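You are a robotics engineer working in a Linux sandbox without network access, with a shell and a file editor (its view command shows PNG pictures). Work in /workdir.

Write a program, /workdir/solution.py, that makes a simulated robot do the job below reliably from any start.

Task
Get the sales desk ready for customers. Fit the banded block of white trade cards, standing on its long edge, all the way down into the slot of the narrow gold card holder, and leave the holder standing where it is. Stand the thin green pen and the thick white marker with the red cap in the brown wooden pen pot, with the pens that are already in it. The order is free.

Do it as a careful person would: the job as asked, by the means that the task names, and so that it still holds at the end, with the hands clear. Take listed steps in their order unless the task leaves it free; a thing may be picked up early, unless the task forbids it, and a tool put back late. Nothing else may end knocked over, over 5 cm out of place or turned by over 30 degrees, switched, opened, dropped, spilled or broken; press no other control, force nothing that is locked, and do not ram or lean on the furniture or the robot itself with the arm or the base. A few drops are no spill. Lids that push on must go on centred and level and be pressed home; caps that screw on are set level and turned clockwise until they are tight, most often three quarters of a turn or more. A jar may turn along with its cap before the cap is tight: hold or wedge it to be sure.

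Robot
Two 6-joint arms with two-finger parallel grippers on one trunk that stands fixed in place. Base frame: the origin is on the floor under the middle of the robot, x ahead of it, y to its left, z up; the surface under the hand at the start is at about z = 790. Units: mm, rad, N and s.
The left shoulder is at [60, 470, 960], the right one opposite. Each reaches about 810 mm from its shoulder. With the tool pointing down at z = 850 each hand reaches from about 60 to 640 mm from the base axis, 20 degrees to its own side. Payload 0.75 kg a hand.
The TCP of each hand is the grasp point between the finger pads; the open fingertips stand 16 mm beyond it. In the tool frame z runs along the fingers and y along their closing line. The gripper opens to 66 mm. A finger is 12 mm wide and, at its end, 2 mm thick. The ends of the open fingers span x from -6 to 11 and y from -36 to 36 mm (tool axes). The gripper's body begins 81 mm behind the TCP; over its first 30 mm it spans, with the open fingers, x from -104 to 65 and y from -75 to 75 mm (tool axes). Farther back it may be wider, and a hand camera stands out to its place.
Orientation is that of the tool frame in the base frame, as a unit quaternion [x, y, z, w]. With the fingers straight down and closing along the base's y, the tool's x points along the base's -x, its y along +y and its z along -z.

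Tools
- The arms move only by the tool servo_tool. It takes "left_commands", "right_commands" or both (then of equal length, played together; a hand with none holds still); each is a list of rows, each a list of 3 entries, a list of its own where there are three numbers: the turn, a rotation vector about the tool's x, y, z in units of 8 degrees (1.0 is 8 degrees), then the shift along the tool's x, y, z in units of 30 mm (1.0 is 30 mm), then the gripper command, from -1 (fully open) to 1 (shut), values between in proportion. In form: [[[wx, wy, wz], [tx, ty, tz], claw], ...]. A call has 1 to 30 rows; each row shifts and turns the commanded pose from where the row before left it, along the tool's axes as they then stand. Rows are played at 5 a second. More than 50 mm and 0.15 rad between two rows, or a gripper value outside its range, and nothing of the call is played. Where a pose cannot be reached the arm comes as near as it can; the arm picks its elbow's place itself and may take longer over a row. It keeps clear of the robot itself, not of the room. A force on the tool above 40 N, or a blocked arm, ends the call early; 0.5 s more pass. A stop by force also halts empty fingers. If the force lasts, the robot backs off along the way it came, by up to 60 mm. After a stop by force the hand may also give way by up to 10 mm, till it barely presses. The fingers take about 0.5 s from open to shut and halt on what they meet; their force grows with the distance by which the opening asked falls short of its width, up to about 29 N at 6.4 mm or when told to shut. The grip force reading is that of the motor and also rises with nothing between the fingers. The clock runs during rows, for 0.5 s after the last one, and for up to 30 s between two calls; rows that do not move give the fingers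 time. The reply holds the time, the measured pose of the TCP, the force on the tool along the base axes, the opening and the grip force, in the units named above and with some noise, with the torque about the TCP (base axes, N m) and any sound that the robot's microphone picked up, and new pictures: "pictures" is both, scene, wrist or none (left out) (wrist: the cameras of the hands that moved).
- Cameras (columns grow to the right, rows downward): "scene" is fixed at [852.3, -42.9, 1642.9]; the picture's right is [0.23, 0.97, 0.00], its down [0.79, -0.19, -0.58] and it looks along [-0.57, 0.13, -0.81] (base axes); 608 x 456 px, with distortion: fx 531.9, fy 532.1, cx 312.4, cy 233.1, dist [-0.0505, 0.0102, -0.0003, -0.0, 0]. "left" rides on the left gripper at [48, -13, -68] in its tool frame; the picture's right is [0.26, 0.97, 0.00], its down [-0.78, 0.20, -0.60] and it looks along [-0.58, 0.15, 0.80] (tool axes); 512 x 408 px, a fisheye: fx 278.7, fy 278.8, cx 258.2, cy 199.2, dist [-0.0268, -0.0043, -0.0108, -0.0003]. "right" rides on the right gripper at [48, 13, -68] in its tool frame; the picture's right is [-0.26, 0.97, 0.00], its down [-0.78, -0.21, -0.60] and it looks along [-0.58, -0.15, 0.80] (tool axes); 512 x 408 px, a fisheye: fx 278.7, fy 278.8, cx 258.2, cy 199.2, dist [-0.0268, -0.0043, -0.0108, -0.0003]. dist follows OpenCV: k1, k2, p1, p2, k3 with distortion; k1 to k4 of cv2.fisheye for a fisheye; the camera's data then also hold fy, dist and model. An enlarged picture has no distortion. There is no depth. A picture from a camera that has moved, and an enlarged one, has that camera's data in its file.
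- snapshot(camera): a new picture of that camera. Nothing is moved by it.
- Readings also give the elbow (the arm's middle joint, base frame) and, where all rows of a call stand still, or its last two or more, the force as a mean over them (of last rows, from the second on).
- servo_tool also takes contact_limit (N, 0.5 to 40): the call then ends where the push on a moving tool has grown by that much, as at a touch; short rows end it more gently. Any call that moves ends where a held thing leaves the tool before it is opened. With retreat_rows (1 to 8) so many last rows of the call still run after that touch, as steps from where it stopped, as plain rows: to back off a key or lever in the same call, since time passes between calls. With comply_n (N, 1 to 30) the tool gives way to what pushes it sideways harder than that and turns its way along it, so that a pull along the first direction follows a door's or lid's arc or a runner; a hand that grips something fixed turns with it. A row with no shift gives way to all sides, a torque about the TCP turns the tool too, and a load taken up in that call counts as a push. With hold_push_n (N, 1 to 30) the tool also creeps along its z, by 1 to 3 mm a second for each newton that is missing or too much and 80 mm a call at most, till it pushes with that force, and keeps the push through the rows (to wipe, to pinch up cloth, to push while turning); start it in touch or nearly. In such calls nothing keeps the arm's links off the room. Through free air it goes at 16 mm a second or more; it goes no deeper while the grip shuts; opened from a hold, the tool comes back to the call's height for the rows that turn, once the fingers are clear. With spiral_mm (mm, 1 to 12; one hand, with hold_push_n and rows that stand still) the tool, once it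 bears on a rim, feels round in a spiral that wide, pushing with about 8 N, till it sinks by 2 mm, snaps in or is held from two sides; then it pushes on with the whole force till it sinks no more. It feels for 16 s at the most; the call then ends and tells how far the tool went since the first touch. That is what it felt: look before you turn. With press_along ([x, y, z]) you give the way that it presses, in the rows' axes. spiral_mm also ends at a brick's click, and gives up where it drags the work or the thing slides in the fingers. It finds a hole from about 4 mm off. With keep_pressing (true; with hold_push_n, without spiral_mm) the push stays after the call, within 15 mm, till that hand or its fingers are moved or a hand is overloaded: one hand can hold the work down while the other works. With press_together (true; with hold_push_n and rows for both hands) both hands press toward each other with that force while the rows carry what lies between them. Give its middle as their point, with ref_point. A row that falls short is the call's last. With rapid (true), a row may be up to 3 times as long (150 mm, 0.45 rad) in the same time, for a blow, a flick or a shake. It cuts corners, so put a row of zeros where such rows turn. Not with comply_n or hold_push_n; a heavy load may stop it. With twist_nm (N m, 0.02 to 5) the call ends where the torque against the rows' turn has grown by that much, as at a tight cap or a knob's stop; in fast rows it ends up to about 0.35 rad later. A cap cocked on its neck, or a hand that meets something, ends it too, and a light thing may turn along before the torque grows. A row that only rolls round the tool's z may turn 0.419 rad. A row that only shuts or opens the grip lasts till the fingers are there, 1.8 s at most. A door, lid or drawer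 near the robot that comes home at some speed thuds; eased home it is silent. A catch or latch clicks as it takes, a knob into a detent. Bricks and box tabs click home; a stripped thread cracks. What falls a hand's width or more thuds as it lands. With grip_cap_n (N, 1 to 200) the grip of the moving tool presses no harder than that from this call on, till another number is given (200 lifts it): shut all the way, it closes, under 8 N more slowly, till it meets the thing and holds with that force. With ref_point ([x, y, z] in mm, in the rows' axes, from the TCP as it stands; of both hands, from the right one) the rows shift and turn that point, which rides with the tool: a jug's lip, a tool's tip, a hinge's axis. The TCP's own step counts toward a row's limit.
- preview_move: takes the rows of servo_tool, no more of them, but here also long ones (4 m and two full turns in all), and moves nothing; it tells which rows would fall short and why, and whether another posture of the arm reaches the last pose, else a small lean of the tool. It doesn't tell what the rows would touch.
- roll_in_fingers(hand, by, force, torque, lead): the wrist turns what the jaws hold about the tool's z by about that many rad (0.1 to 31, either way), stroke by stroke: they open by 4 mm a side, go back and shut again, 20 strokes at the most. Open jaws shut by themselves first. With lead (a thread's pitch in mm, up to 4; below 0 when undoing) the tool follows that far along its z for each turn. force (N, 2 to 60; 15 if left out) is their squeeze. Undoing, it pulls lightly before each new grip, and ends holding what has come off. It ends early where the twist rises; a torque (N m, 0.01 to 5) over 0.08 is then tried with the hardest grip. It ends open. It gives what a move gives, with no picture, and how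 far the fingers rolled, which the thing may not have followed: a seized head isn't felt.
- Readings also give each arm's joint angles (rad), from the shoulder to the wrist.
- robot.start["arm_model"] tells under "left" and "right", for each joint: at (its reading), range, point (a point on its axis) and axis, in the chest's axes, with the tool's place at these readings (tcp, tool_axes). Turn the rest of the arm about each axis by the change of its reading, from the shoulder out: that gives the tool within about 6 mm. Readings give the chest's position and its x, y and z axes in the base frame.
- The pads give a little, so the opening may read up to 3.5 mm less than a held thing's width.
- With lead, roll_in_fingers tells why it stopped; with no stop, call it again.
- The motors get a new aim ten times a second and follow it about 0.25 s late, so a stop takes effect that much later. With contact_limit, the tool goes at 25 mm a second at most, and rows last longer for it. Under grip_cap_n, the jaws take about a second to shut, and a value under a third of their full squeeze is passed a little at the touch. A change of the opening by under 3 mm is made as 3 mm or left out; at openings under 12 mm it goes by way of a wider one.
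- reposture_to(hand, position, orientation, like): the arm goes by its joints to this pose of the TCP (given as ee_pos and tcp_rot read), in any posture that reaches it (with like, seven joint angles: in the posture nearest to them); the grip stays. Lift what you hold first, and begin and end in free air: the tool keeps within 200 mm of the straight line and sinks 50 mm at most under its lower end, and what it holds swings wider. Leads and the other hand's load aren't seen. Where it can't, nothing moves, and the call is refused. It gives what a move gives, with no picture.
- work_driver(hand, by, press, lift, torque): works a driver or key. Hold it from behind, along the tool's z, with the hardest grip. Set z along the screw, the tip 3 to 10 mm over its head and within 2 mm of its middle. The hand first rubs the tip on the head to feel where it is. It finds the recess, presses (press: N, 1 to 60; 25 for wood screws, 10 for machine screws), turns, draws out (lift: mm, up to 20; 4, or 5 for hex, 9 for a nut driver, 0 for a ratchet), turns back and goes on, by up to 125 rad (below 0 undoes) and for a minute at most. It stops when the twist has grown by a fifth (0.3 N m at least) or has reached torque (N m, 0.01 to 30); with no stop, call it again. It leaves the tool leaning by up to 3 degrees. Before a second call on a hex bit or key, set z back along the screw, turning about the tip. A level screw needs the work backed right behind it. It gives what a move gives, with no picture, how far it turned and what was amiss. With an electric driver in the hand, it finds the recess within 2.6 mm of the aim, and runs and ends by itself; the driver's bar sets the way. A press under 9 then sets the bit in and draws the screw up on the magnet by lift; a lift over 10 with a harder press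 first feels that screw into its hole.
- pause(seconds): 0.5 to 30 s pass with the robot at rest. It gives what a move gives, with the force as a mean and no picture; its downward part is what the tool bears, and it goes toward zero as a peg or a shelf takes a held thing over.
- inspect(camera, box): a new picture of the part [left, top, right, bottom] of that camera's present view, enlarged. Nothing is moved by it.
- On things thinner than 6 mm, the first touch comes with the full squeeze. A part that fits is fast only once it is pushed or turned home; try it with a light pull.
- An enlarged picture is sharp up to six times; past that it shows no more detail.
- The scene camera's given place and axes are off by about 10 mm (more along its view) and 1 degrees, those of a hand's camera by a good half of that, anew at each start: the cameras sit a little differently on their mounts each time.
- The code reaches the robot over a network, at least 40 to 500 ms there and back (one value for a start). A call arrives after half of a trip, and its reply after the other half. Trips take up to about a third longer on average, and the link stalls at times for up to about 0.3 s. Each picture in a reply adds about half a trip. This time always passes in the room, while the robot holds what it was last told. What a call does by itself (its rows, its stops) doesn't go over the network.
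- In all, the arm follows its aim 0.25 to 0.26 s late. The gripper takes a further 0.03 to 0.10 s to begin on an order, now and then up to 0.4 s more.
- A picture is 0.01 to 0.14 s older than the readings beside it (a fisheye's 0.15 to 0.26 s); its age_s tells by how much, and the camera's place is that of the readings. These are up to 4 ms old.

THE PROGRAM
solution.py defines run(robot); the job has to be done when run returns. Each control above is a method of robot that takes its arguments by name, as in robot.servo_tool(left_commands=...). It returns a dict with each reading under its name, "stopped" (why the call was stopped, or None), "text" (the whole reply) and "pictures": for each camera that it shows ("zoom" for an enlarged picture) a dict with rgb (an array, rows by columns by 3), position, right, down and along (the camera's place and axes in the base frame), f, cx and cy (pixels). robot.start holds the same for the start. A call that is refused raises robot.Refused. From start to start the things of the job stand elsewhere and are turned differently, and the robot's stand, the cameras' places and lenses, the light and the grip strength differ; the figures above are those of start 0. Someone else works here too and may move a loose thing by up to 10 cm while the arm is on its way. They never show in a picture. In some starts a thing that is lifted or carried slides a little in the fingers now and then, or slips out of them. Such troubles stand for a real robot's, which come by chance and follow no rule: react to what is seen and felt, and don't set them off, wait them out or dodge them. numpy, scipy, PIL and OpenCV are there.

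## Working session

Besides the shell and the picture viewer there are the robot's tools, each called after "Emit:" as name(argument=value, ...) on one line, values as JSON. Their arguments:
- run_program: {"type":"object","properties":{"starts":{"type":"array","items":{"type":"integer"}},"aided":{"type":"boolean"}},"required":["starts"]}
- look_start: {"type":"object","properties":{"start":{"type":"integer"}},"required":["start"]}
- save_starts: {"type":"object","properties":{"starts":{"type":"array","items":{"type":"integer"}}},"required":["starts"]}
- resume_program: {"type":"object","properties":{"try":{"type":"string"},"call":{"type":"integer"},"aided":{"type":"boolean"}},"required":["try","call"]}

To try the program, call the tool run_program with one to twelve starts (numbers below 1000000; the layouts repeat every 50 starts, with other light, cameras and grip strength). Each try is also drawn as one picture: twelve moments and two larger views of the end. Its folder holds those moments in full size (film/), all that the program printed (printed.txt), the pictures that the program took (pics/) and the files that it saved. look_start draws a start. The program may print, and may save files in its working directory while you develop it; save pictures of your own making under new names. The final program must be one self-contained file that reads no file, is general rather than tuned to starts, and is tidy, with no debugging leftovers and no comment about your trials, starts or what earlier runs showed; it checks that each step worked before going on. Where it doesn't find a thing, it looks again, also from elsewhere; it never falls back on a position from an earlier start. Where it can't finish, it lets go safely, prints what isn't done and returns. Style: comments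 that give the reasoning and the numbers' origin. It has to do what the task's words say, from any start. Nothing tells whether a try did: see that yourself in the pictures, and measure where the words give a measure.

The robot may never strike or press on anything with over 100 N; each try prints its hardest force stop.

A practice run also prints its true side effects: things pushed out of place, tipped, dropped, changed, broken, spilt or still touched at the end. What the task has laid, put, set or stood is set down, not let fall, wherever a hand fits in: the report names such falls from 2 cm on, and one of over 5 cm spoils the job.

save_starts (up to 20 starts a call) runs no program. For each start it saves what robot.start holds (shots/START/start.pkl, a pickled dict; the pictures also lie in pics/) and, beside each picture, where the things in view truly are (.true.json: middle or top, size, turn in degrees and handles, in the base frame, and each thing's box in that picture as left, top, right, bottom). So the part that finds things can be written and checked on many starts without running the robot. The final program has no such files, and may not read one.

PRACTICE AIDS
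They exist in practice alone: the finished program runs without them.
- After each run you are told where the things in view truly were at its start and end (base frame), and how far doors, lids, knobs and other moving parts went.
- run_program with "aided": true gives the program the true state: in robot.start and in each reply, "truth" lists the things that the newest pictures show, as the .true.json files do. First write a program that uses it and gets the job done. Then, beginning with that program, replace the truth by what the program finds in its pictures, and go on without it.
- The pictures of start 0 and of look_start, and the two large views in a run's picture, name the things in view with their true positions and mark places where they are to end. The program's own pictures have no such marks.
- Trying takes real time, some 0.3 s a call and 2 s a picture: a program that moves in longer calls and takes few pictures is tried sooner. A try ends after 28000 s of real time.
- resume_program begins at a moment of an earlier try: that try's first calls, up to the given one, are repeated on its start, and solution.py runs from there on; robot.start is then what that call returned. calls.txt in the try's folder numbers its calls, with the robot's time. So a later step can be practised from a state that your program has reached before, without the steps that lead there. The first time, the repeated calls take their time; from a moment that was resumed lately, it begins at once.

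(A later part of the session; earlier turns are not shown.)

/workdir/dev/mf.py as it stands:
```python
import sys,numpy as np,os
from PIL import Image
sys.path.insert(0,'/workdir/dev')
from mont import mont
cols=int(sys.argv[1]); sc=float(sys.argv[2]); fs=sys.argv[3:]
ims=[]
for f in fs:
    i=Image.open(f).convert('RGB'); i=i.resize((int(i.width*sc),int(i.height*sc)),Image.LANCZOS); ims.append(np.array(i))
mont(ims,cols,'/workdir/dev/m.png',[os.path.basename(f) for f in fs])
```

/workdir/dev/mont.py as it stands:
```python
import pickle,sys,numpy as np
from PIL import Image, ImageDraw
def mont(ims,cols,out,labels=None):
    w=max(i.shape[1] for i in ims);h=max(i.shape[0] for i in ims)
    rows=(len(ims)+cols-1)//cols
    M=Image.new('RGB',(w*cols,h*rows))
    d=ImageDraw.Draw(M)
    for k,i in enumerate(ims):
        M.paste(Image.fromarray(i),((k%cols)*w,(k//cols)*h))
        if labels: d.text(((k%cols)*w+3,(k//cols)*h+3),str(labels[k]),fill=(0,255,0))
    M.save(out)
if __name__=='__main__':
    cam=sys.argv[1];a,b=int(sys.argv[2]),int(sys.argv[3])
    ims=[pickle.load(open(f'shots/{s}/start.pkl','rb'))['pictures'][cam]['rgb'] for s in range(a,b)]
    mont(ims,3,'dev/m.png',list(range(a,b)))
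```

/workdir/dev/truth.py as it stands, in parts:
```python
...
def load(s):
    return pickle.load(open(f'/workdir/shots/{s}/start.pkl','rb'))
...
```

View /workdir/dev/m0.png

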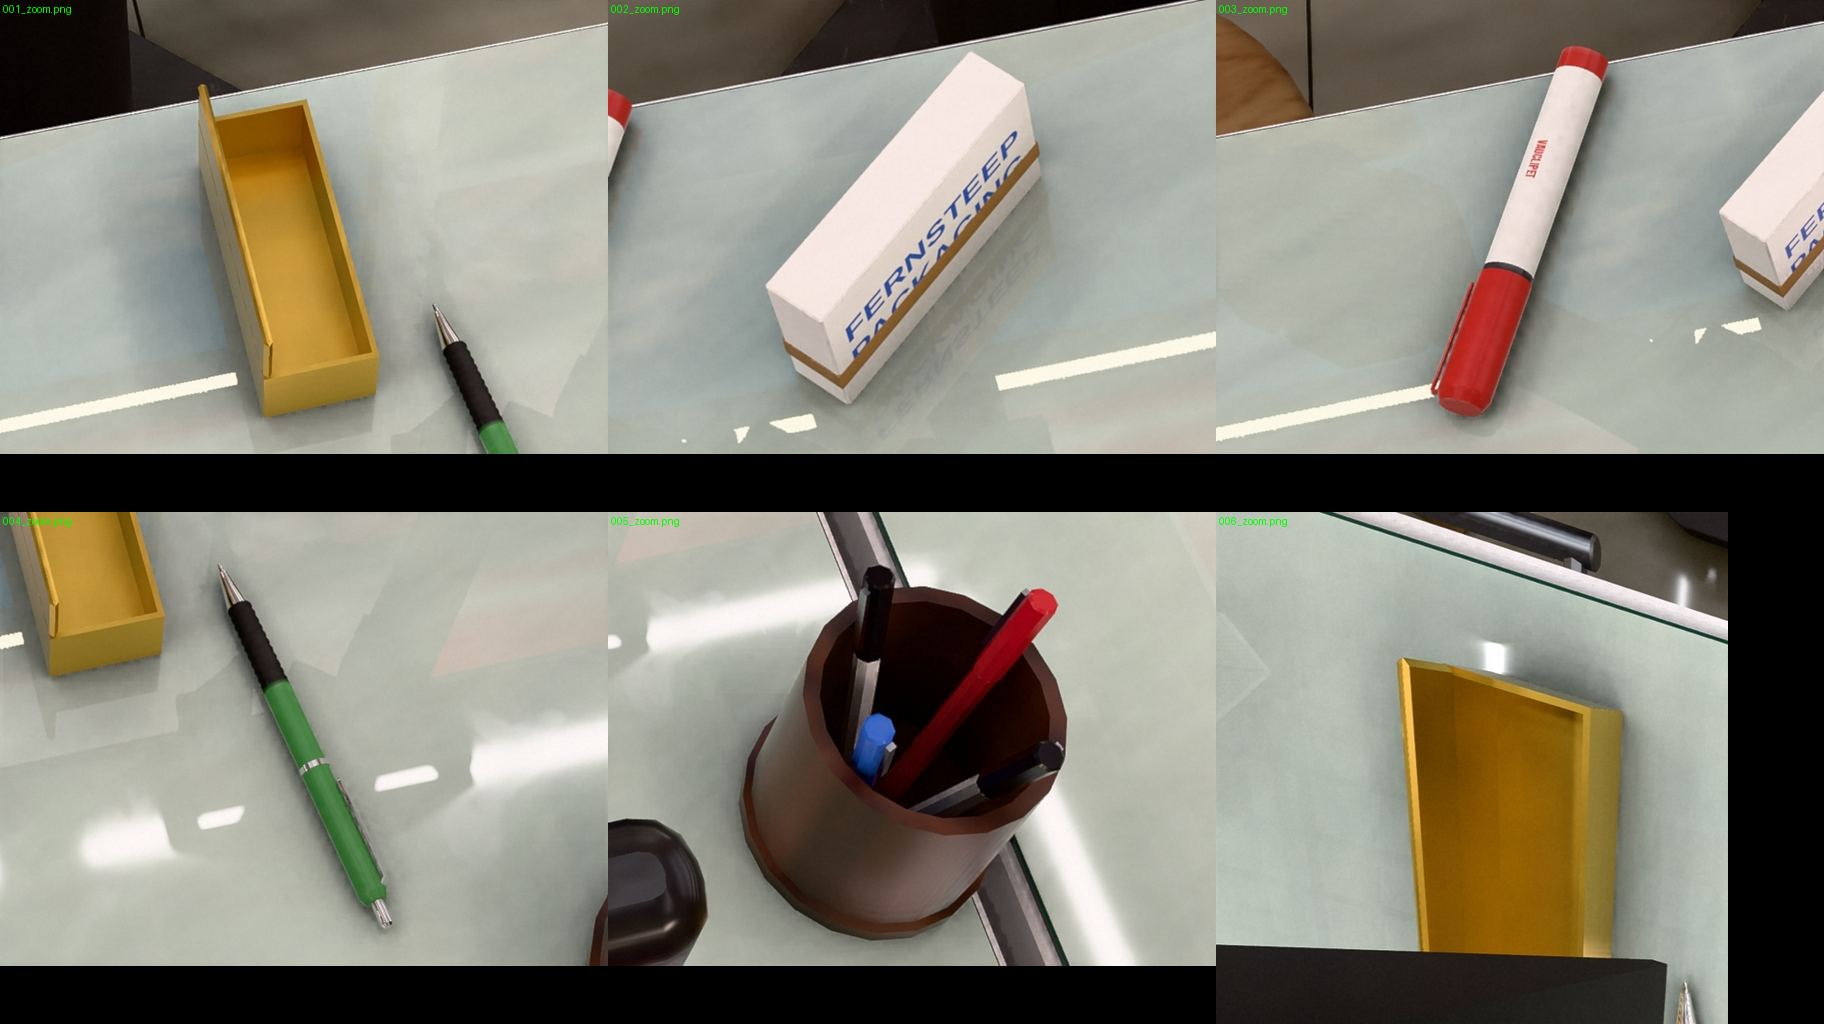

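View /workdir/dev/m.png

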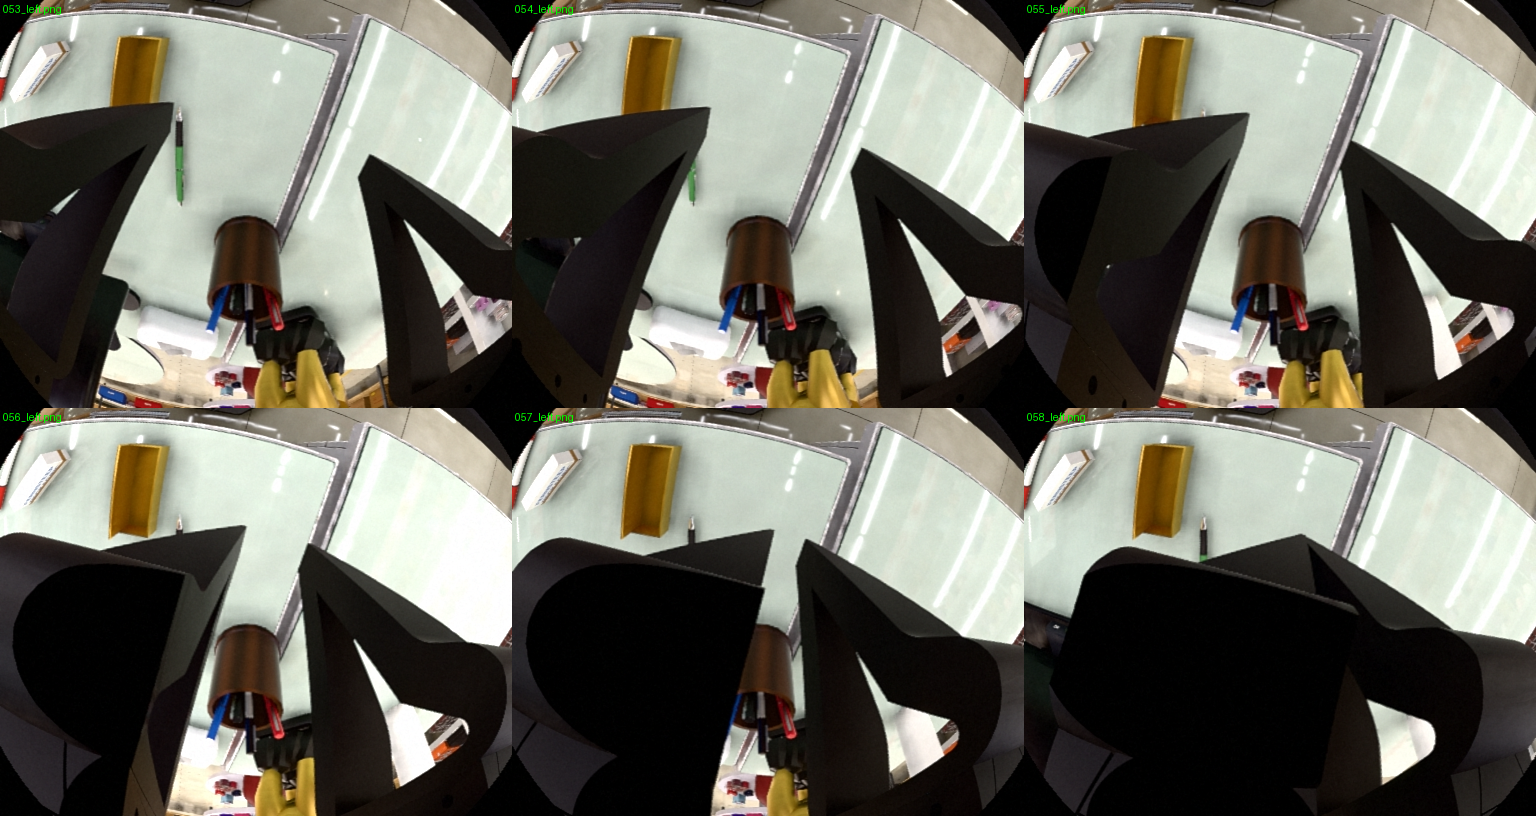

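```bash
cd /workdir; cat > dev/base0.py <<'E'
import numpy as np, pickle, cv2
from scipy.spatial.transform import Rotation as Rot
def Rx(a): c,s=np.cos(a),np.sin(a); return np.array([[1,0,0],[0,c,-s],[0,s,c]])
def Ry(a): c,s=np.cos(a),np.sin(a); return np.array([[c,0,s],[0,1,0],[-s,0,c]])
def Rz(a): c,s=np.cos(a),np.sin(a); return np.array([[c,-s,0],[s,c,0],[0,0,1]])
def rv(R): return Rot.from_matrix(R).as_rotvec()
def ex(v): return Rot.from_rotvec(v).as_matrix()
LO=np.array([-3.054,-1.815,0.035,-3.054,-1.833,-3.054]);HI=np.array([3.054,1.222,3.107,3.054,2.199,3.054])
L1,OFF,L2,L3=305.9,0.1958,300.0,199.7
def sh(side): return np.array([60,470 if side=='left' else -470,960.])
def fk(side,q):
    s=-1 if side=='left' else 1
    H=Rz(s*q[0]); e=sh(side)+H@Ry(q[1]+OFF)[:,2]*L1
    F=H@Ry(q[1]+q[2]); w=e+F[:,2]*L2
    R=F@Rz(s*q[3])@Ry(q[4])@Rz(s*q[5])
    return R,w+R[:,2]*L3
def ik(side,R,p):
    s=-1 if side=='left' else 1
    w=p-R[:,2]*L3-sh(side); d=np.linalg.norm(w)
    if d>L1+L2-1: return []
    h=np.arctan2(w[1],w[0]); a=np.arctan2(np.hypot(*w[:2]),w[2])
    u=a-np.arccos((L1*L1+d*d-L2*L2)/(2*L1*d)); f=a+np.arccos((L2*L2+d*d-L1*L1)/(2*L2*d))
    M=(Rz(h)@Ry(f)).T@R
    out=[]
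    for k in (1,-1):
        q=np.array([s*h,u-OFF,f-u+OFF,s*np.arctan2(k*M[1,2],k*M[0,2]),k*np.arccos(np.clip(M[2,2],-1,1)),s*np.arctan2(k*M[2,1],-k*M[2,0])])
        if (q>LO).all() and (q<HI).all(): out.append(q)
    return out
def down(yaw,pitch=0,roll=0): return Rz(yaw)@Ry(np.pi)@Ry(pitch)@Rx(roll)
class Bot:
    def __init__(s,robot):
        s.r=robot; s.last=dict(robot.start); s.log=[('start',{},dict(robot.start))]; s.claw={'left':-1,'right':-1}
    def call(s,name,**k):
        r=getattr(s.r,name)(**k)
        if 'left_ee_pos' in r: s.last=r
        r=dict(r); r['state']={k_:v for k_,v in s.last.items() if k_ not in('pictures','text','truth','state')}
        s.log.append((name,k,r)); return r
    def pose(s,side): return Rot.from_quat(s.last[side+'_tcp_rot']).as_matrix(),np.array(s.last[side+'_ee_pos'])
    def q(s,side): return np.delete(np.array(s.last[side+'_joint angles']),2)
    def follow(s,side,poses,**k):
        R,p=s.pose(side); rows=[]
        for R2,p2 in poses:
            rows.append([list(rv(R.T@R2)/np.radians(8)),list(R.T@(p2-p)/30),s.claw[side]]); R,p=R2,p2
        for i in range(0,len(rows),30):
            r=s.call('servo_tool',**{side+'_commands':rows[i:i+30]},**k)
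            if r['stopped']: print('STOP',r['stopped']); break
        return r
    def line(s,side,R2,p2,step=30,**k):
        R,p=s.pose(side); w=rv(R.T@R2); n=int(max(np.linalg.norm(p2-p)/step,np.linalg.norm(w)/0.12))+1
        return s.follow(side,[(R@ex(w*t),p+(p2-p)*t) for t in np.arange(1,n+1)/n],**k)
    def joint(s,side,q2,**k):
        q=s.q(side); n=2
        while True:
            P=[fk(side,q+(q2-q)*t) for t in np.arange(n+1)/n]
            if all(np.linalg.norm(a[1]-b[1])<35 and np.linalg.norm(rv(a[0].T@b[0]))<0.12 for a,b in zip(P,P[1:])): break
            n+=1
        return s.follow(side,P[1:],**k)
    def grip(s,side,gap,**k):
        s.claw[side]=float(1-gap/33); return s.call('servo_tool',**{side+'_commands':[[[0,0,0],[0,0,0],s.claw[side]]]*2},**k)
    def save(s): pickle.dump(s.log,open('log.pkl','wb'))
def axes(c): return np.array([c['right'],c['down'],c['along']]).T
def projc(c,X):
    m=c.get('model'); fy=c.get('fy',c['f'])
    if m=='fisheye':
        r=np.hypot(X[...,0],X[...,1])+1e-9; t=np.arctan2(r,X[...,2]); k=c['dist']; t2=t*t
        s=t*(1+t2*(k[0]+t2*(k[1]+t2*(k[2]+t2*k[3]))))/r; x,y=X[...,0]*s,X[...,1]*s
    else:
        x,y=X[...,0]/X[...,2],X[...,1]/X[...,2]
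        if m=='radial':
            k=c['dist']; r2=x*x+y*y; g=1+r2*(k[0]+r2*(k[1]+r2*k[4]))
            x,y=x*g+2*k[2]*x*y+k[3]*(r2+2*x*x),y*g+k[2]*(r2+2*y*y)+2*k[3]*x*y
    return np.stack([c['f']*x+c['cx'],fy*y+c['cy']],-1)
def proj(c,P): return projc(c,(np.asarray(P,float)-c['position'])@axes(c))
def thing(r,name,lying=True):
    for t in r['truth']:
        if t['name']==name and 'centre' in t and not(name=='pen' and t['size'][2]>100): return t
E
cat dev/base0.py > solution.py; cat >> solution.py <<'E'
def run(robot):
    b=Bot(robot); st=robot.start
    c=st['pictures']['scene']
    for n,rad in [('card holder',80),('banded trade cards',75),('pen',95),('marker pen',95),('pen pot',115)]:
        t=thing(st,n)
        if t is None: continue
        P=np.array(t['centre'])+(np.array([0,0,20]) if n=='pen pot' else 0); u=proj(c,P); h=rad*c['f']/np.linalg.norm(P-c['position'])
        box=[max(0,u[0]-h*1.33),max(0,u[1]-h),min(607,u[0]+h*1.33),min(455,u[1]+h)]
        b.call('inspect',camera='scene',box=[int(x) for x in box])
    b.save()
E
```

```text
(no output)
```

Emit:
run_program(starts=[3,9,12,14], aided=true)

```text
start 3: the program ran to its end; ended at 1 s after 5 calls; force stops 0; side effects: none; picture: runs/004_start3/film.png
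truly, at the start (base frame, mm): banded trade cards middle [397.0, -23.0, 817.0], turned 116.0 degrees; card holder middle [559.0, 80.0, 817.0], turned 46.0 degrees; pen middle [440.0, 158.0, 795.0], turned -1.0 degrees; marker pen middle [513.0, -191.0, 799.0], turned 149.0 degrees; pen middle [588.0, 240.0, 871.0], turned -157.0 degrees; pen middle [602.0, 274.0, 871.0], turned 113.0 degrees; pen middle [623.0, 226.0, 871.0], turned -67.0 degrees; pen pot middle [613.0, 250.0, 847.0], turned 90.0 degrees; pen middle [637.0, 260.0, 871.0], turned 23.0 degrees
truly, at the end (base frame, mm): banded trade cards middle [397.0, -23.0, 817.0], turned 116.0 degrees; card holder middle [559.0, 80.0, 817.0], turned 46.0 degrees; pen middle [440.0, 158.0, 795.0], turned -1.0 degrees; marker pen middle [513.0, -191.0, 799.0], turned 149.0 degrees; pen middle [588.0, 240.0, 871.0], turned -157.0 degrees; pen middle [602.0, 274.0, 871.0], turned 113.0 degrees; pen middle [623.0, 226.0, 871.0], turned -67.0 degrees; pen pot middle [613.0, 250.0, 847.0], turned 90.0 degrees; pen middle [637.0, 260.0, 871.0], turned 23.0 degrees

start 9: the program ran to its end; ended at 1 s after 5 calls; force stops 0; side effects: none; picture: runs/004_start9/film.png
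truly, at the start (base frame, mm): banded trade cards middle [487.0, 0.0, 817.0], turned 25.0 degrees; card holder middle [566.0, 177.0, 817.0], turned -22.0 degrees; pen middle [428.0, 275.0, 795.0], turned -34.0 degrees; marker pen middle [595.0, -315.0, 799.0], turned 158.0 degrees; pen middle [638.0, 290.0, 871.0], turned -157.0 degrees; pen middle [652.0, 324.0, 871.0], turned 113.0 degrees; pen middle [673.0, 276.0, 871.0], turned -67.0 degrees; pen pot middle [662.0, 300.0, 847.0], turned 90.0 degrees; pen middle [686.0, 310.0, 871.0], turned 23.0 degrees
truly, at the end (base frame, mm): banded trade cards middle [487.0, 0.0, 817.0], turned 25.0 degrees; card holder middle [566.0, 177.0, 817.0], turned -22.0 degrees; pen middle [428.0, 275.0, 795.0], turned -34.0 degrees; marker pen middle [595.0, -315.0, 799.0], turned 158.0 degrees; pen middle [638.0, 290.0, 871.0], turned -157.0 degrees; pen middle [652.0, 324.0, 871.0], turned 113.0 degrees; pen middle [673.0, 276.0, 871.0], turned -67.0 degrees; pen pot middle [662.0, 300.0, 847.0], turned 90.0 degrees; pen middle [686.0, 310.0, 871.0], turned 23.0 degrees

start 12: the program ran to its end; ended at 2 s after 5 calls; force stops 0; side effects: none; picture: runs/004_start12/film.png
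truly, at the start (base frame, mm): banded trade cards middle [467.0, -78.0, 817.0], turned -80.0 degrees; card holder middle [564.0, -85.0, 817.0], turned -73.0 degrees; pen middle [493.0, 144.0, 795.0], turned -174.0 degrees; marker pen middle [495.0, -336.0, 799.0], turned -69.0 degrees; pen middle [588.0, 240.0, 871.0], turned -157.0 degrees; pen middle [602.0, 274.0, 871.0], turned 113.0 degrees; pen middle [623.0, 226.0, 871.0], turned -67.0 degrees; pen pot middle [613.0, 250.0, 847.0], turned 90.0 degrees; pen middle [637.0, 260.0, 871.0], turned 23.0 degrees; monitor middle [730.0, -200.0, 995.0], turned -90.0 degrees; desk cash drawer middle [465.0, -22.0, 651.0], slid to 0.0 (shut 0.0, open 304.0)
truly, at the end (base frame, mm): banded trade cards middle [467.0, -78.0, 817.0], turned -80.0 degrees; card holder middle [564.0, -85.0, 817.0], turned -73.0 degrees; pen middle [493.0, 144.0, 795.0], turned -174.0 degrees; marker pen middle [495.0, -336.0, 799.0], turned -69.0 degrees; pen middle [588.0, 240.0, 871.0], turned -157.0 degrees; pen middle [602.0, 274.0, 871.0], turned 113.0 degrees; pen middle [623.0, 226.0, 871.0], turned -67.0 degrees; pen pot middle [613.0, 250.0, 847.0], turned 90.0 degrees; pen middle [637.0, 260.0, 871.0], turned 23.0 degrees; monitor middle [730.0, -200.0, 995.0], turned -90.0 degrees; desk cash drawer middle [465.0, -22.0, 651.0], slid to 0.0 (shut 0.0, open 304.0)
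truly, parts that move: desk cash drawer slides from 0 (shut) to 304 (open) mm: 0 at the start, 0 to 0 on the way, 0 at the end

start 14: the program ran to its end; ended at 2 s after 4 calls; force stops 0; side effects: none; picture: runs/004_start14/film.png
truly, at the start (base frame, mm): banded trade cards middle [512.0, -115.0, 817.0], turned 176.0 degrees; card holder middle [458.0, 73.0, 817.0], turned -93.0 degrees; pen middle [481.0, 276.0, 795.0], turned -8.0 degrees; marker pen middle [514.0, -320.0, 799.0], turned -148.0 degrees; pen middle [588.0, 290.0, 871.0], turned -157.0 degrees; pen middle [623.0, 276.0, 871.0], turned -67.0 degrees; pen middle [602.0, 324.0, 871.0], turned 113.0 degrees
truly, at the end (base frame, mm): banded trade cards middle [512.0, -115.0, 817.0], turned 176.0 degrees; card holder middle [458.0, 73.0, 817.0], turned -93.0 degrees; pen middle [481.0, 276.0, 795.0], turned -8.0 degrees; marker pen middle [514.0, -320.0, 799.0], turned -148.0 degrees; pen middle [588.0, 290.0, 871.0], turned -157.0 degrees; pen middle [623.0, 276.0, 871.0], turned -67.0 degrees; pen middle [602.0, 324.0, 871.0], turned 113.0 degrees
```

```bash
cd /workdir; python3 dev/mf.py 3 1 runs/004_start{3,9,12}/pics/001_zoom.png runs/004_start14/pics/001_zoom.png runs/004_start{3,12}/pics/005_zoom.png
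```

```text
(no output)
```

View /workdir/dev/m.png

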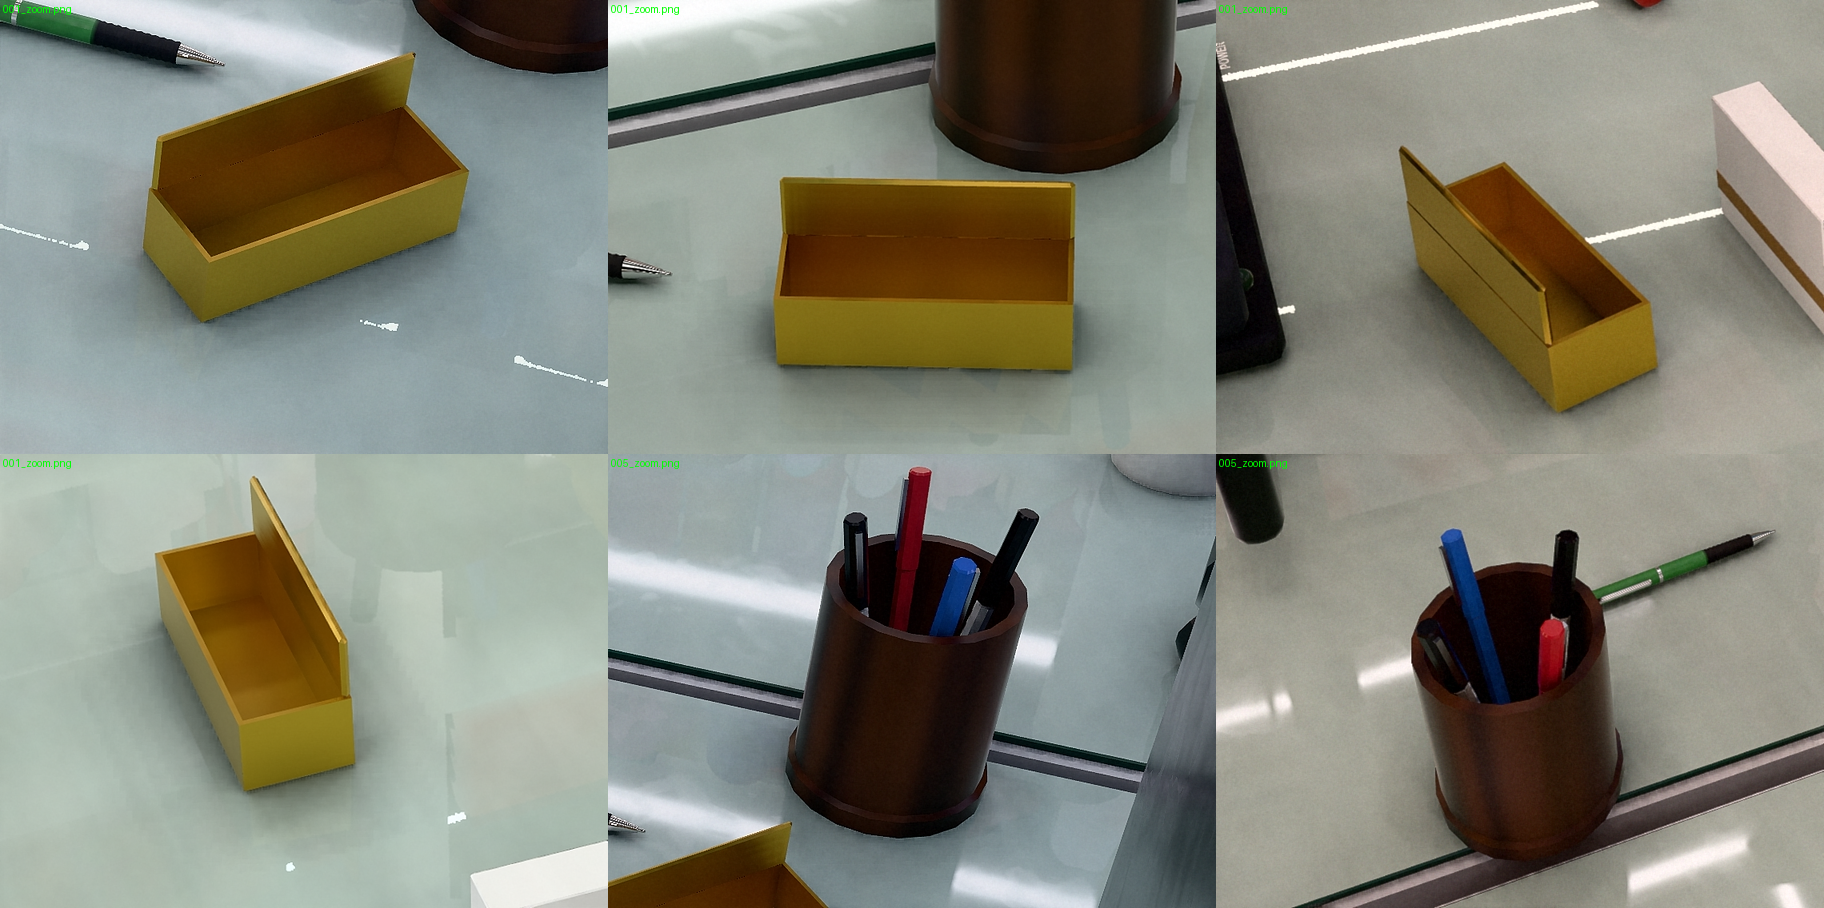

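```bash
cd /workdir; cat dev/base0.py > solution.py; cat >> solution.py <<'E'
def run(robot):
    b=Bot(robot); st=robot.start
    H=np.array(thing(st,'card holder')['centre'])
    rng=np.random.default_rng(1)
    park={'left':np.array([260,400,1080.]),'right':np.array([260,-400,1080.])}
    mount={}
    for side in park:
        R,p=b.pose(side); c=st['pictures'][side]; mount[side]=(R.T@axes(c),R.T@(c['position']-p))
    for side,other in (('left','right'),('right','left')):
        b.line(other,down(0),park[other])
        k=0
        while k<(30 if side=='left' else 16):
            R=down(rng.uniform(-2.4,2.4),rng.uniform(-.6,.6),rng.uniform(-.5,.5))
            d=np.array([rng.uniform(-.25,.25),rng.uniform(-.45,.1),1]); d/=np.linalg.norm(d)
            dist=rng.uniform(170,330)
            p=H-R@(mount[side][1]+mount[side][0]@d*dist)
            if p[2]<905 or p[0]>500 or p[0]<280 or (p[0]>430 and p[1]>120 and p[2]<1000) or abs(p[1])>260: continue
            S=[q for q in ik(side,R,p) if abs(q[3])<1.2 and q[4]>0.45 and q[2]>0.35]
            if not S: continue
            q0=b.q(side)
            if min(fk(side,q0+(S[0]-q0)*t)[1][2] for t in np.linspace(0,1,20))<895: continue
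            b.joint(side,S[0]); k+=1
            b.call('pause',seconds=0.6)
            c=b.call('snapshot',camera=side)['pictures'][side]
            u=proj(c,H); h=75*c['f']/np.linalg.norm(H-c['position'])+28
            box=[max(0,u[0]-h),max(0,u[1]-h),min(511,u[0]+h),min(407,u[1]+h)]
            b.call('inspect',camera=side,box=[int(x) for x in box])
        R,p=b.pose(side); b.line(side,R,p+[0,0,40])
        b.joint(side,[q for q in ik(side,down(0),park[side]) if q[4]>0][0])
    b.save()
E
```

```text
(no output)
```

Emit:
run_program(starts=[0,22], aided=true)

```text
start 0: the program ran to its end; ended at 357 s after 195 calls; force stops 0; side effects: none; picture: runs/005_start0/film.png
truly, at the start (base frame, mm): banded trade cards middle [399.0, -84.0, 817.0], turned 134.0 degrees; card holder middle [404.0, 76.0, 817.0], turned -180.0 degrees; pen middle [499.0, 135.0, 795.0], turned -172.0 degrees; marker pen middle [389.0, -195.0, 799.0], turned -22.0 degrees; pen middle [588.0, 240.0, 871.0], turned -157.0 degrees; pen middle [602.0, 274.0, 871.0], turned 113.0 degrees; pen middle [623.0, 226.0, 871.0], turned -67.0 degrees; pen pot middle [613.0, 250.0, 847.0], turned 90.0 degrees; pen middle [637.0, 260.0, 871.0], turned 23.0 degrees; monitor middle [730.0, -200.0, 995.0], turned -90.0 degrees; desk cash drawer middle [465.0, -22.0, 651.0], slid to 0.0 (shut 0.0, open 304.0); monitor power switch middle [675.0, -280.0, 807.0], turned to -7.0 degrees (shut -7.0, open 7.0)
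truly, at the end (base frame, mm): banded trade cards middle [399.0, -84.0, 817.0], turned 134.0 degrees; card holder middle [404.0, 76.0, 817.0], turned -180.0 degrees; pen middle [499.0, 135.0, 795.0], turned -172.0 degrees; marker pen middle [389.0, -195.0, 799.0], turned -22.0 degrees; pen middle [602.0, 274.0, 871.0], turned 113.0 degrees; pen middle [588.0, 240.0, 871.0], turned -157.0 degrees
truly, parts that move: desk cash drawer slides from 0 (shut) to 304 (open) mm: 0 at the start, 0 to 0 on the way, 0 at the end; monitor power switch turns from -7 (shut) to 7 (open) degrees: -7 at the start, -7 to -7 on the way, -7 at the end

start 22: the simulator could not run this start; take another
```

```bash
cd /workdir; ls runs; cat > dev/fit0.py <<'E'
import sys; sys.path.insert(0,'/workdir/dev')
from base0 import *
from scipy import ndimage as ndi
from scipy.optimize import least_squares
def holder(L=105,W=40,H=30,t=2.5,top=55,pl=104,pt=2.5,fl=6):
    a,b=L/2,W/2
    boxes=[([-a,-b,0],[a,-b+t,H]),([-a,b-t,0],[a,b,H]),([-a,-b,0],[-a+t,b,H]),([a-t,-b,0],[a,b,H]),([-a,-b,0],[a,b,fl]),([-pl/2,b-pt,H],[pl/2,b,top])]
    E=[]
    def ring(x,y0,y1,z,skip=()):
        c=[(-x,y0,z),(x,y0,z),(x,y1,z),(-x,y1,z)]
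        for i in range(4):
            if i not in skip: E.append((c[i],c[(i+1)%4]))
    ring(a,-b,b,0); ring(a,-b,b,H,(2,)); ring(a-t,-b+t,b-t,H,(2,)); ring(pl/2,b-pt,b,top,(1,3))
    for x in(-a,a):
        for y in(-b,b): E.append(((x,y,0),(x,y,H)))
    for x in(-pl/2,pl/2):
        for y in(b-pt,b): E.append(((x,y,H),(x,y,top)))
    P=[];T=[]
    for k,(p,q) in enumerate(E):
        p,q=np.array(p,float),np.array(q,float); n=30 if abs(p[0]-q[0])>1 else 10
        for s in np.linspace(.08,.92,n): P.append(p+(q-p)*s);T.append((q-p)/np.linalg.norm(q-p))
    return np.array(P),np.array(T),np.array(boxes,float)
def hits(o,D,boxes,tmax=1,eps=0.15):
    lo=boxes[:,0]+eps;hi=boxes[:,1]-eps
    with np.errstate(all='ignore'):
        t0=(lo[None]-o)/D[:,None];t1=(hi[None]-o)/D[:,None]
    a=np.minimum(t0,t1).max(2);b=np.maximum(t0,t1).min(2)
    return ((a<b)&(b>0)&(a<tmax)).any(1)
def samp(I,U): return cv2.remap(I,U[...,0].astype(np.float32),U[...,1].astype(np.float32),cv2.INTER_LINEAR,borderMode=cv2.BORDER_REPLICATE)
def goldmask(rgb):
    f=cv2.GaussianBlur(rgb,(0,0),1).astype(np.float32)+4; r,g,b=f[...,0],f[...,1],f[...,2]
    return ((g/b>1.5)&(r/g>.95)&(r/g<2.4)&(r>45)).astype(np.float32)
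def measure(c,R,t,model,W,sil):
    P,T,boxes=model; o=-R.T@t
    vis=~hits(o,P-o,boxes)
    N3=np.cross(T,P-o);N3/=np.linalg.norm(N3,axis=1)[:,None]
    s1=hits(o,P+N3*.5-o,boxes,9,0);s2=hits(o,P-N3*.5-o,boxes,9,0)
    N3[s1&~s2]*=-1; issil=s1!=s2
    u=projc(c,P@R.T+t);tt=projc(c,(P+T)@R.T+t)-u;tt/=np.linalg.norm(tt,axis=1)[:,None]
    n=tt[:,::-1]*[1,-1];n*=np.sign(((projc(c,(P+N3)@R.T+t)-u)*n).sum(1))[:,None]
    h,w=c['rgb'].shape[:2];ok=vis&(u[:,0]>3)&(u[:,0]<w-4)&(u[:,1]>3)&(u[:,1]<h-4)
    s=np.arange(-W-2,W+2.01,.5);U=u[:,None]+n[:,None]*s[None,:,None]
    I=c['rgb'].astype(np.float32)
    pr=sum(samp(I,U+tt[:,None]*k) for k in(-2,-1,0,1,2))/5
    g=np.linalg.norm(pr[:,4:]-pr[:,:-4],axis=2);s=s[2:-2]
    dark=(pr.max(2)<45)&(pr[...,0]-pr[...,2]<14)
    ok&=~(dark.sum(1)>4)
    if sil:
        m=samp(c['mask'],U);g=m[:,:-4]-m[:,4:];ok&=issil;thr=.4
    else: thr=5
    sc=g*np.exp(-.5*(s/W)**2);k=np.clip(sc.argmax(1),1,len(s)-2);i=np.arange(len(k))
    a,b_,d=g[i,k-1],g[i,k],g[i,k+1];off=s[k]+.5*np.clip((a-d)/(2*(a-2*b_+d)-1e-9),-1,1)
    ok&=b_>thr
    return np.where(ok)[0],(u+n*off[:,None])[ok],n[ok]
def step(c,R,t,P,u,n,sig):
    x=np.zeros(6)
    for it in range(6):
        f=lambda x:((projc(c,P@(R@ex(x[:3])).T+t+x[3:])-u)*n).sum(1)
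        r=f(x);J=np.stack([(f(x+np.eye(6)[k]*1e-4)-r)/1e-4 for k in range(6)],1);w=1/(1+(r/sig)**2)
        x-=np.linalg.solve(J.T@(J*w[:,None])+np.diag([1e4]*3+[.01]*3),J.T@(w*r))
    return R@ex(x[:3]),t+x[3:],f(x)
def fit(c,R,t,model):
    c['mask']=goldmask(c['rgb'])
    lab,n=ndi.label(ndi.binary_opening(c['mask']>0,iterations=2));k=np.argmax(np.bincount(lab.ravel())[1:])+1
    c['mask']=cv2.GaussianBlur(ndi.binary_fill_holes(lab==k).astype(np.float32),(0,0),.8)
    ys,xs=np.nonzero(lab==k);u=projc(c,model[0]@R.T+t);d=np.array([xs.min()+xs.max(),ys.min()+ys.max()])/2-(u.min(0)+u.max(0))/2
    t=t+np.r_[d*t[2]/c['f'],0]
    for W,sil in[(40,1),(30,1),(20,1),(10,1),(6,1),(4,0),(3,0),(2.5,0)]:
        i,u,n=measure(c,R,t,model,W,sil);R,t,r=step(c,R,t,model[0][i],u,n,W/4)
    return R,t,i,u,n,r
def draw(c,R,t,model,i,u):
    im=c['rgb'].copy()
    for p in projc(c,model[0][i]@R.T+t): cv2.circle(im,(int(round(p[0])),int(round(p[1]))),1,(0,0,255),-1)
    return im
def init(c,th):
    A=axes(c);return A.T@Rz(np.radians(th['yaw'])),A.T@(np.array([*th['centre'][:2],790])-c['position'])
E
cat > dev/t1.py <<'E'
from fit0 import *
from mont import mont
V=[]
for s in (3,9,12,14):
    L=pickle.load(open(f'runs/004_start{s}/log.pkl','rb'));V.append((L[1][2]['pictures']['zoom'],thing(L[0][2],'card holder')))
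L=pickle.load(open('runs/005_start0/log.pkl','rb'));th=thing(L[0][2],'card holder')
V+=[(r['pictures']['zoom'],th) for n,k,r in L if n=='inspect'][:30]
g=np.array([105,40,30,2.5,55,104,2.5])
for it in range(3):
    m=holder(*g);F=[]
    for c,th in V:
        try: F.append((c,)+fit(c,*init(c,th),m))
        except Exception as e: print(e)
    G=[f for f in F if np.mean(abs(f[-1])<1)>.6 and len(f[3])>120]
    Hs=np.zeros((7,7));bs=np.zeros(7)
    for c,R,t,i,u,n,r in G:
        f=lambda x:((projc(c,holder(*(g+x[6:]))[0][i]@(R@ex(x[:3])).T+t+x[3:6])-u)*n).sum(1)
        r=f(np.zeros(13));J=np.stack([(f(np.eye(13)[k]*1e-4)-r)/1e-4 for k in range(13)],1);w=1/(1+r*r)
        H=J.T@(J*w[:,None]);b=J.T@(w*r);K=H[6:,:6]@np.linalg.inv(H[:6,:6]);Hs+=H[6:,6:]-K@H[:6,6:];bs+=b[6:]-K@b[:6]
    Hs[0,0]+=1e9;g=g-np.linalg.solve(Hs,bs);print(len(G),len(F),g.round(2))
print([(len(f[3]),round(np.mean(abs(f[-1])<1),2)) for f in F])
mont([draw(f[0],f[1],f[2],m,f[3],f[4]) for f in F[2:14]],4,'dev/m.png')
E
python3 dev/t1.py
```

```text
003_start0
004_start12
004_start14
004_start3
004_start9
005_start0
005_start22
34 34 [105.    39.97  29.62   2.11  53.86 104.12   2.63]
34 34 [105.    40.03  29.37   2.04  53.2  104.14   2.76]
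33 34 [105.    40.08  29.3    2.03  52.97 104.16   2.86]
[(257, np.float64(0.77)), (260, np.float64(0.9)), (253, np.float64(0.83)), (260, np.float64(0.95)), (260, np.float64(0.86)), (187, np.float64(0.89)), (195, np.float64(0.72)), (214, np.float64(0.98)), (236, np.float64(0.55)), (230, np.float64(0.75)), (230, np.float64(0.97)), (191, np.float64(0.95)), (239, np.float64(0.97)), (189, np.float64(0.76)), (221, np.float64(0.86)), (241, np.float64(0.85)), (230, np.float64(0.86)), (260, np.float64(0.8)), (237, np.float64(0.92)), (184, np.float64(0.83)), (232, np.float64(0.89)), (245, np.float64(0.92)), (206, np.float64(0.88)), (242, np.float64(0.94)), (230, np.float64(0.95)), (232, np.float64(0.89)), (195, np.float64(0.89)), (222, np.float64(0.99)), (184, np.float64(0.95)), (256, np.float64(0.86)), (266, np.float64(0.7)), (221, np.float64(0.86)), (156, np.float64(0.94)), (212, np.float64(0.93))]
```

View /workdir/dev/m.png

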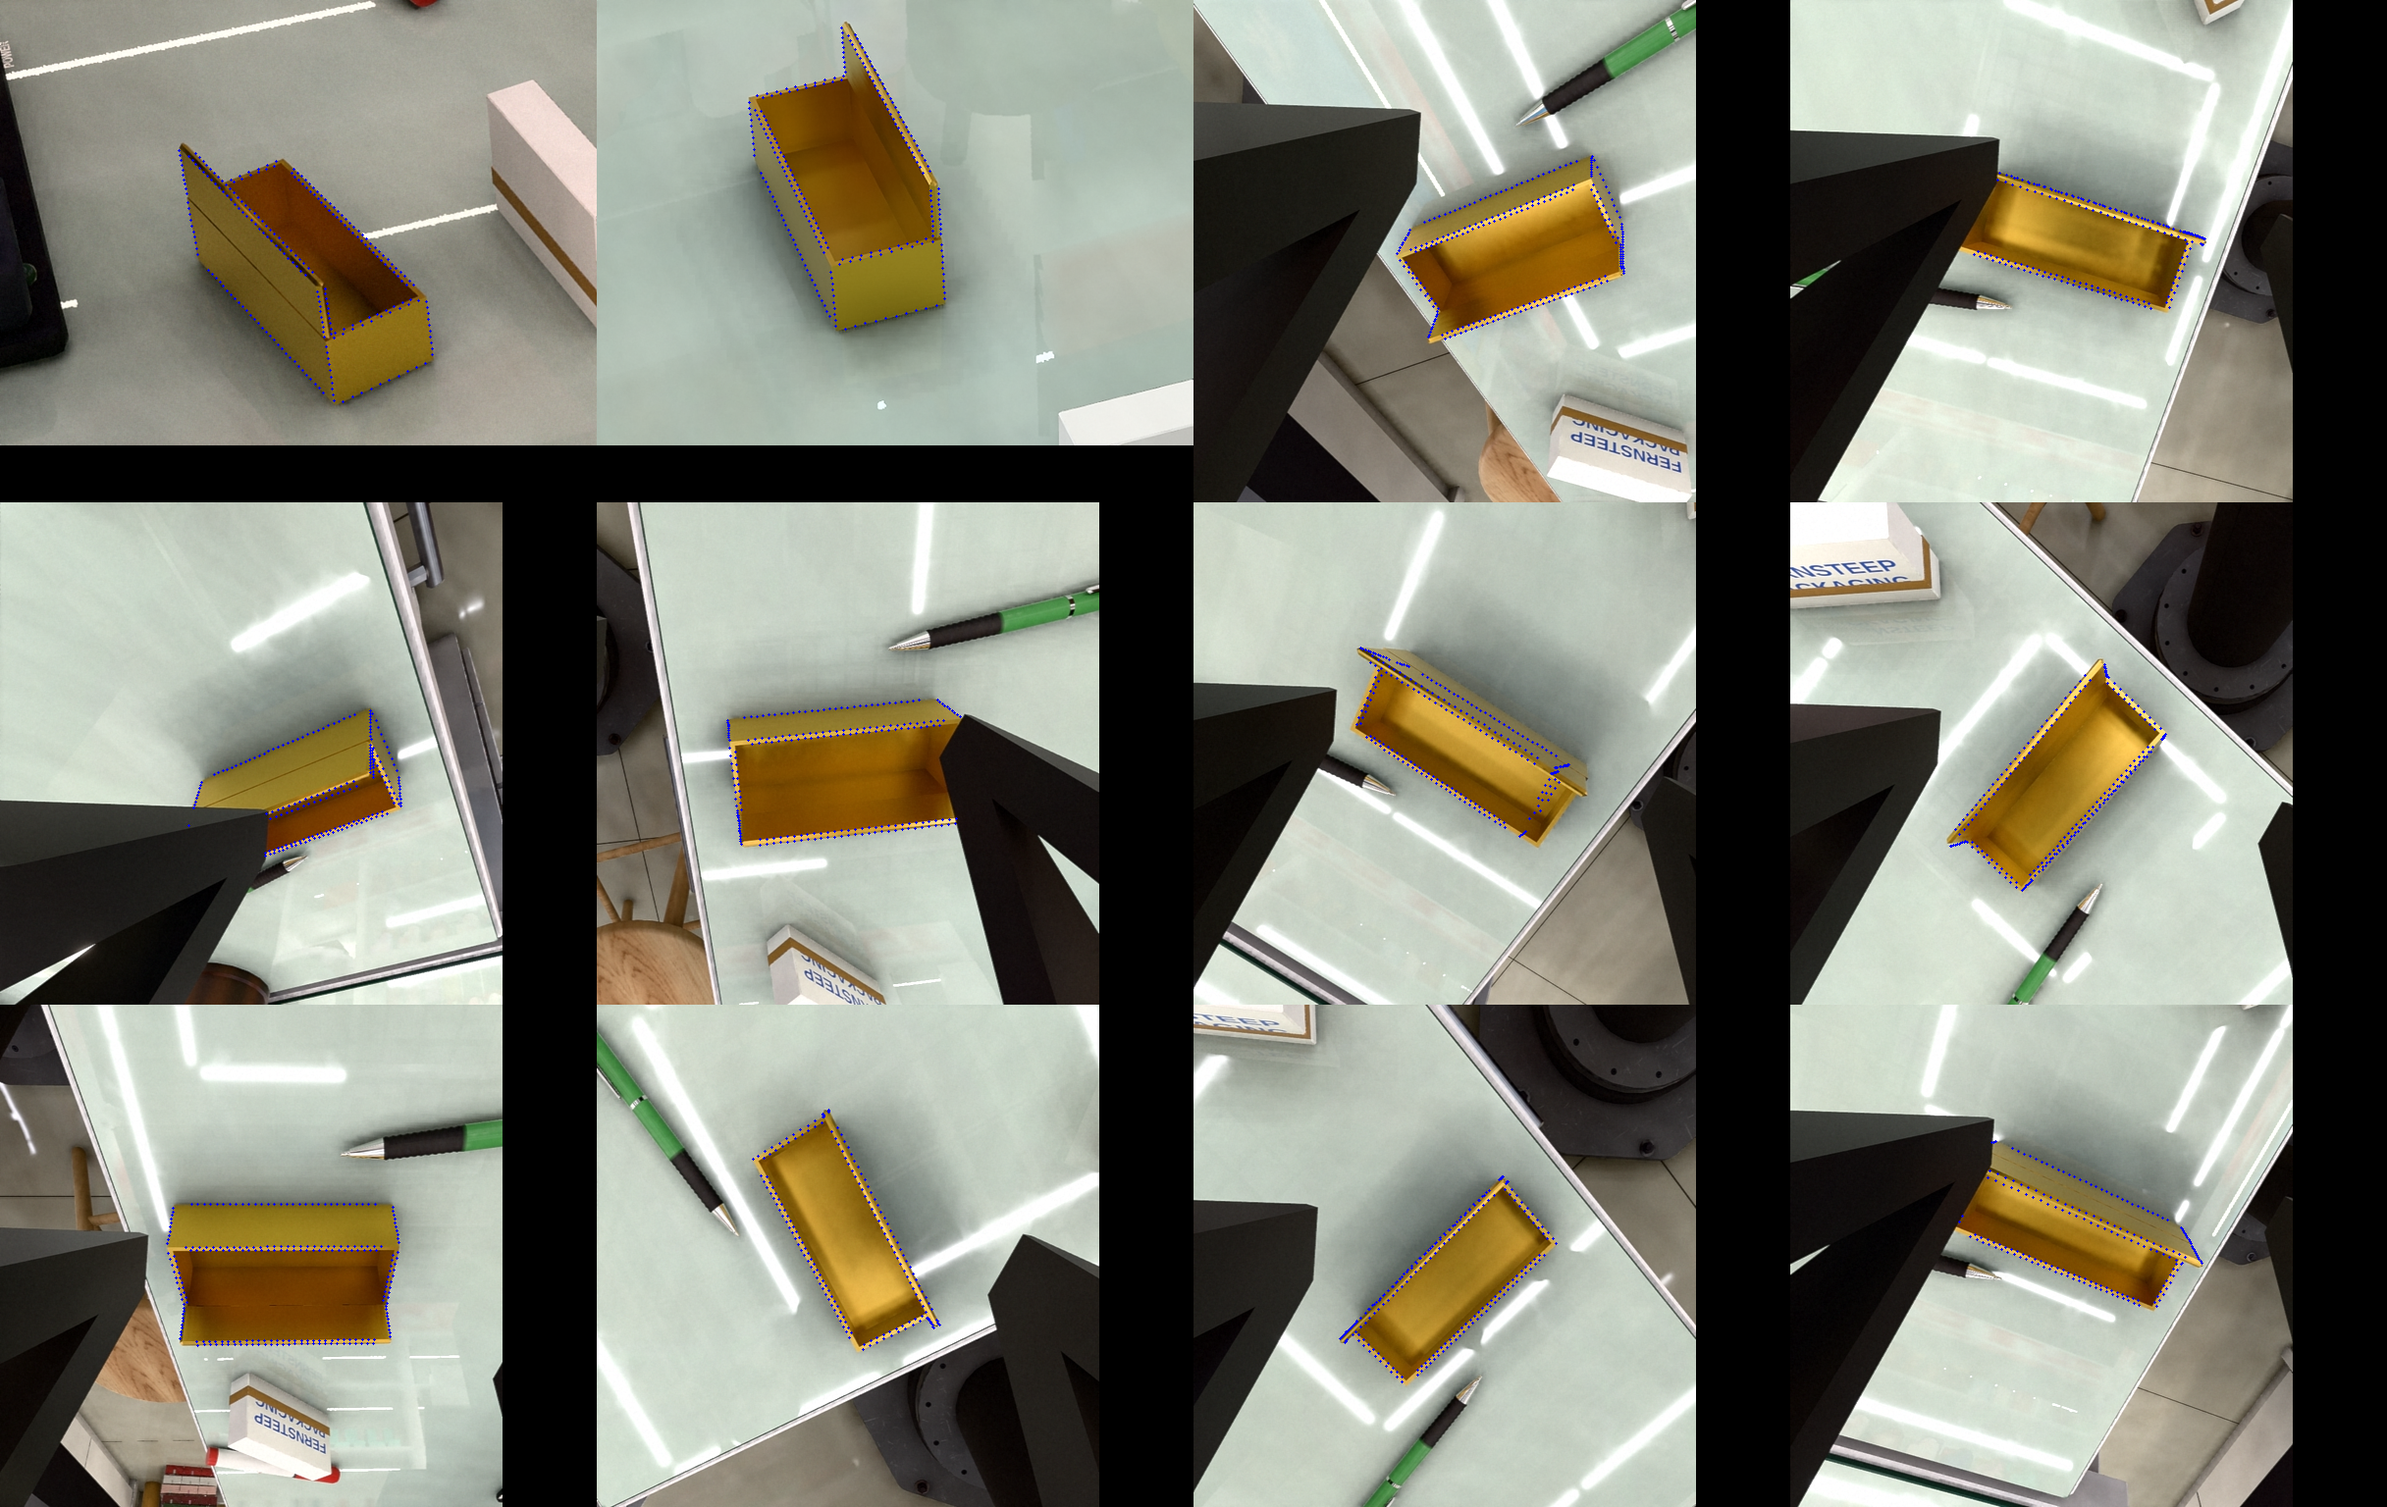

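```bash
cd /workdir; ls -l --time-style=full-iso runs/005_start0 runs/005_start22 | cut -c30-; ls -l --time-style=full-iso runs/005_start22/pics | tail -3| cut -c30-; tail -3 runs/005_start22/printed.txt runs/005_start22/calls.txt | cut -c1-200; ps aux | grep -c "solution"
```

```text
3867 1970-01-01 00:00:00.000000000 +0000 calls.txt
4096 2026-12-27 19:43:11.488140164 +0000 film
4489 1970-01-01 00:00:00.000000000 +0000 film.png
6146 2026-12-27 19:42:32.020138721 +0000 log.pkl
2288 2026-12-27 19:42:14.980212700 +0000 pics
   0 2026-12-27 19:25:40.576101754 +0000 printed.txt
5660 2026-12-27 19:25:40.087034780 +0000 solution.py



 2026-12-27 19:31:44.601375323 +0000 pics
 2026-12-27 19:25:37.673624434 +0000 printed.txt
 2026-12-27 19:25:37.195019583 +0000 solution.py
22 1970-01-01 00:00:00.000000000 +0000 105_left.png
98 1970-01-01 00:00:00.000000000 +0000 106_zoom.json
59 1970-01-01 00:00:00.000000000 +0000 106_zoom.png
1
tail: option used in invalid context -- 3
```

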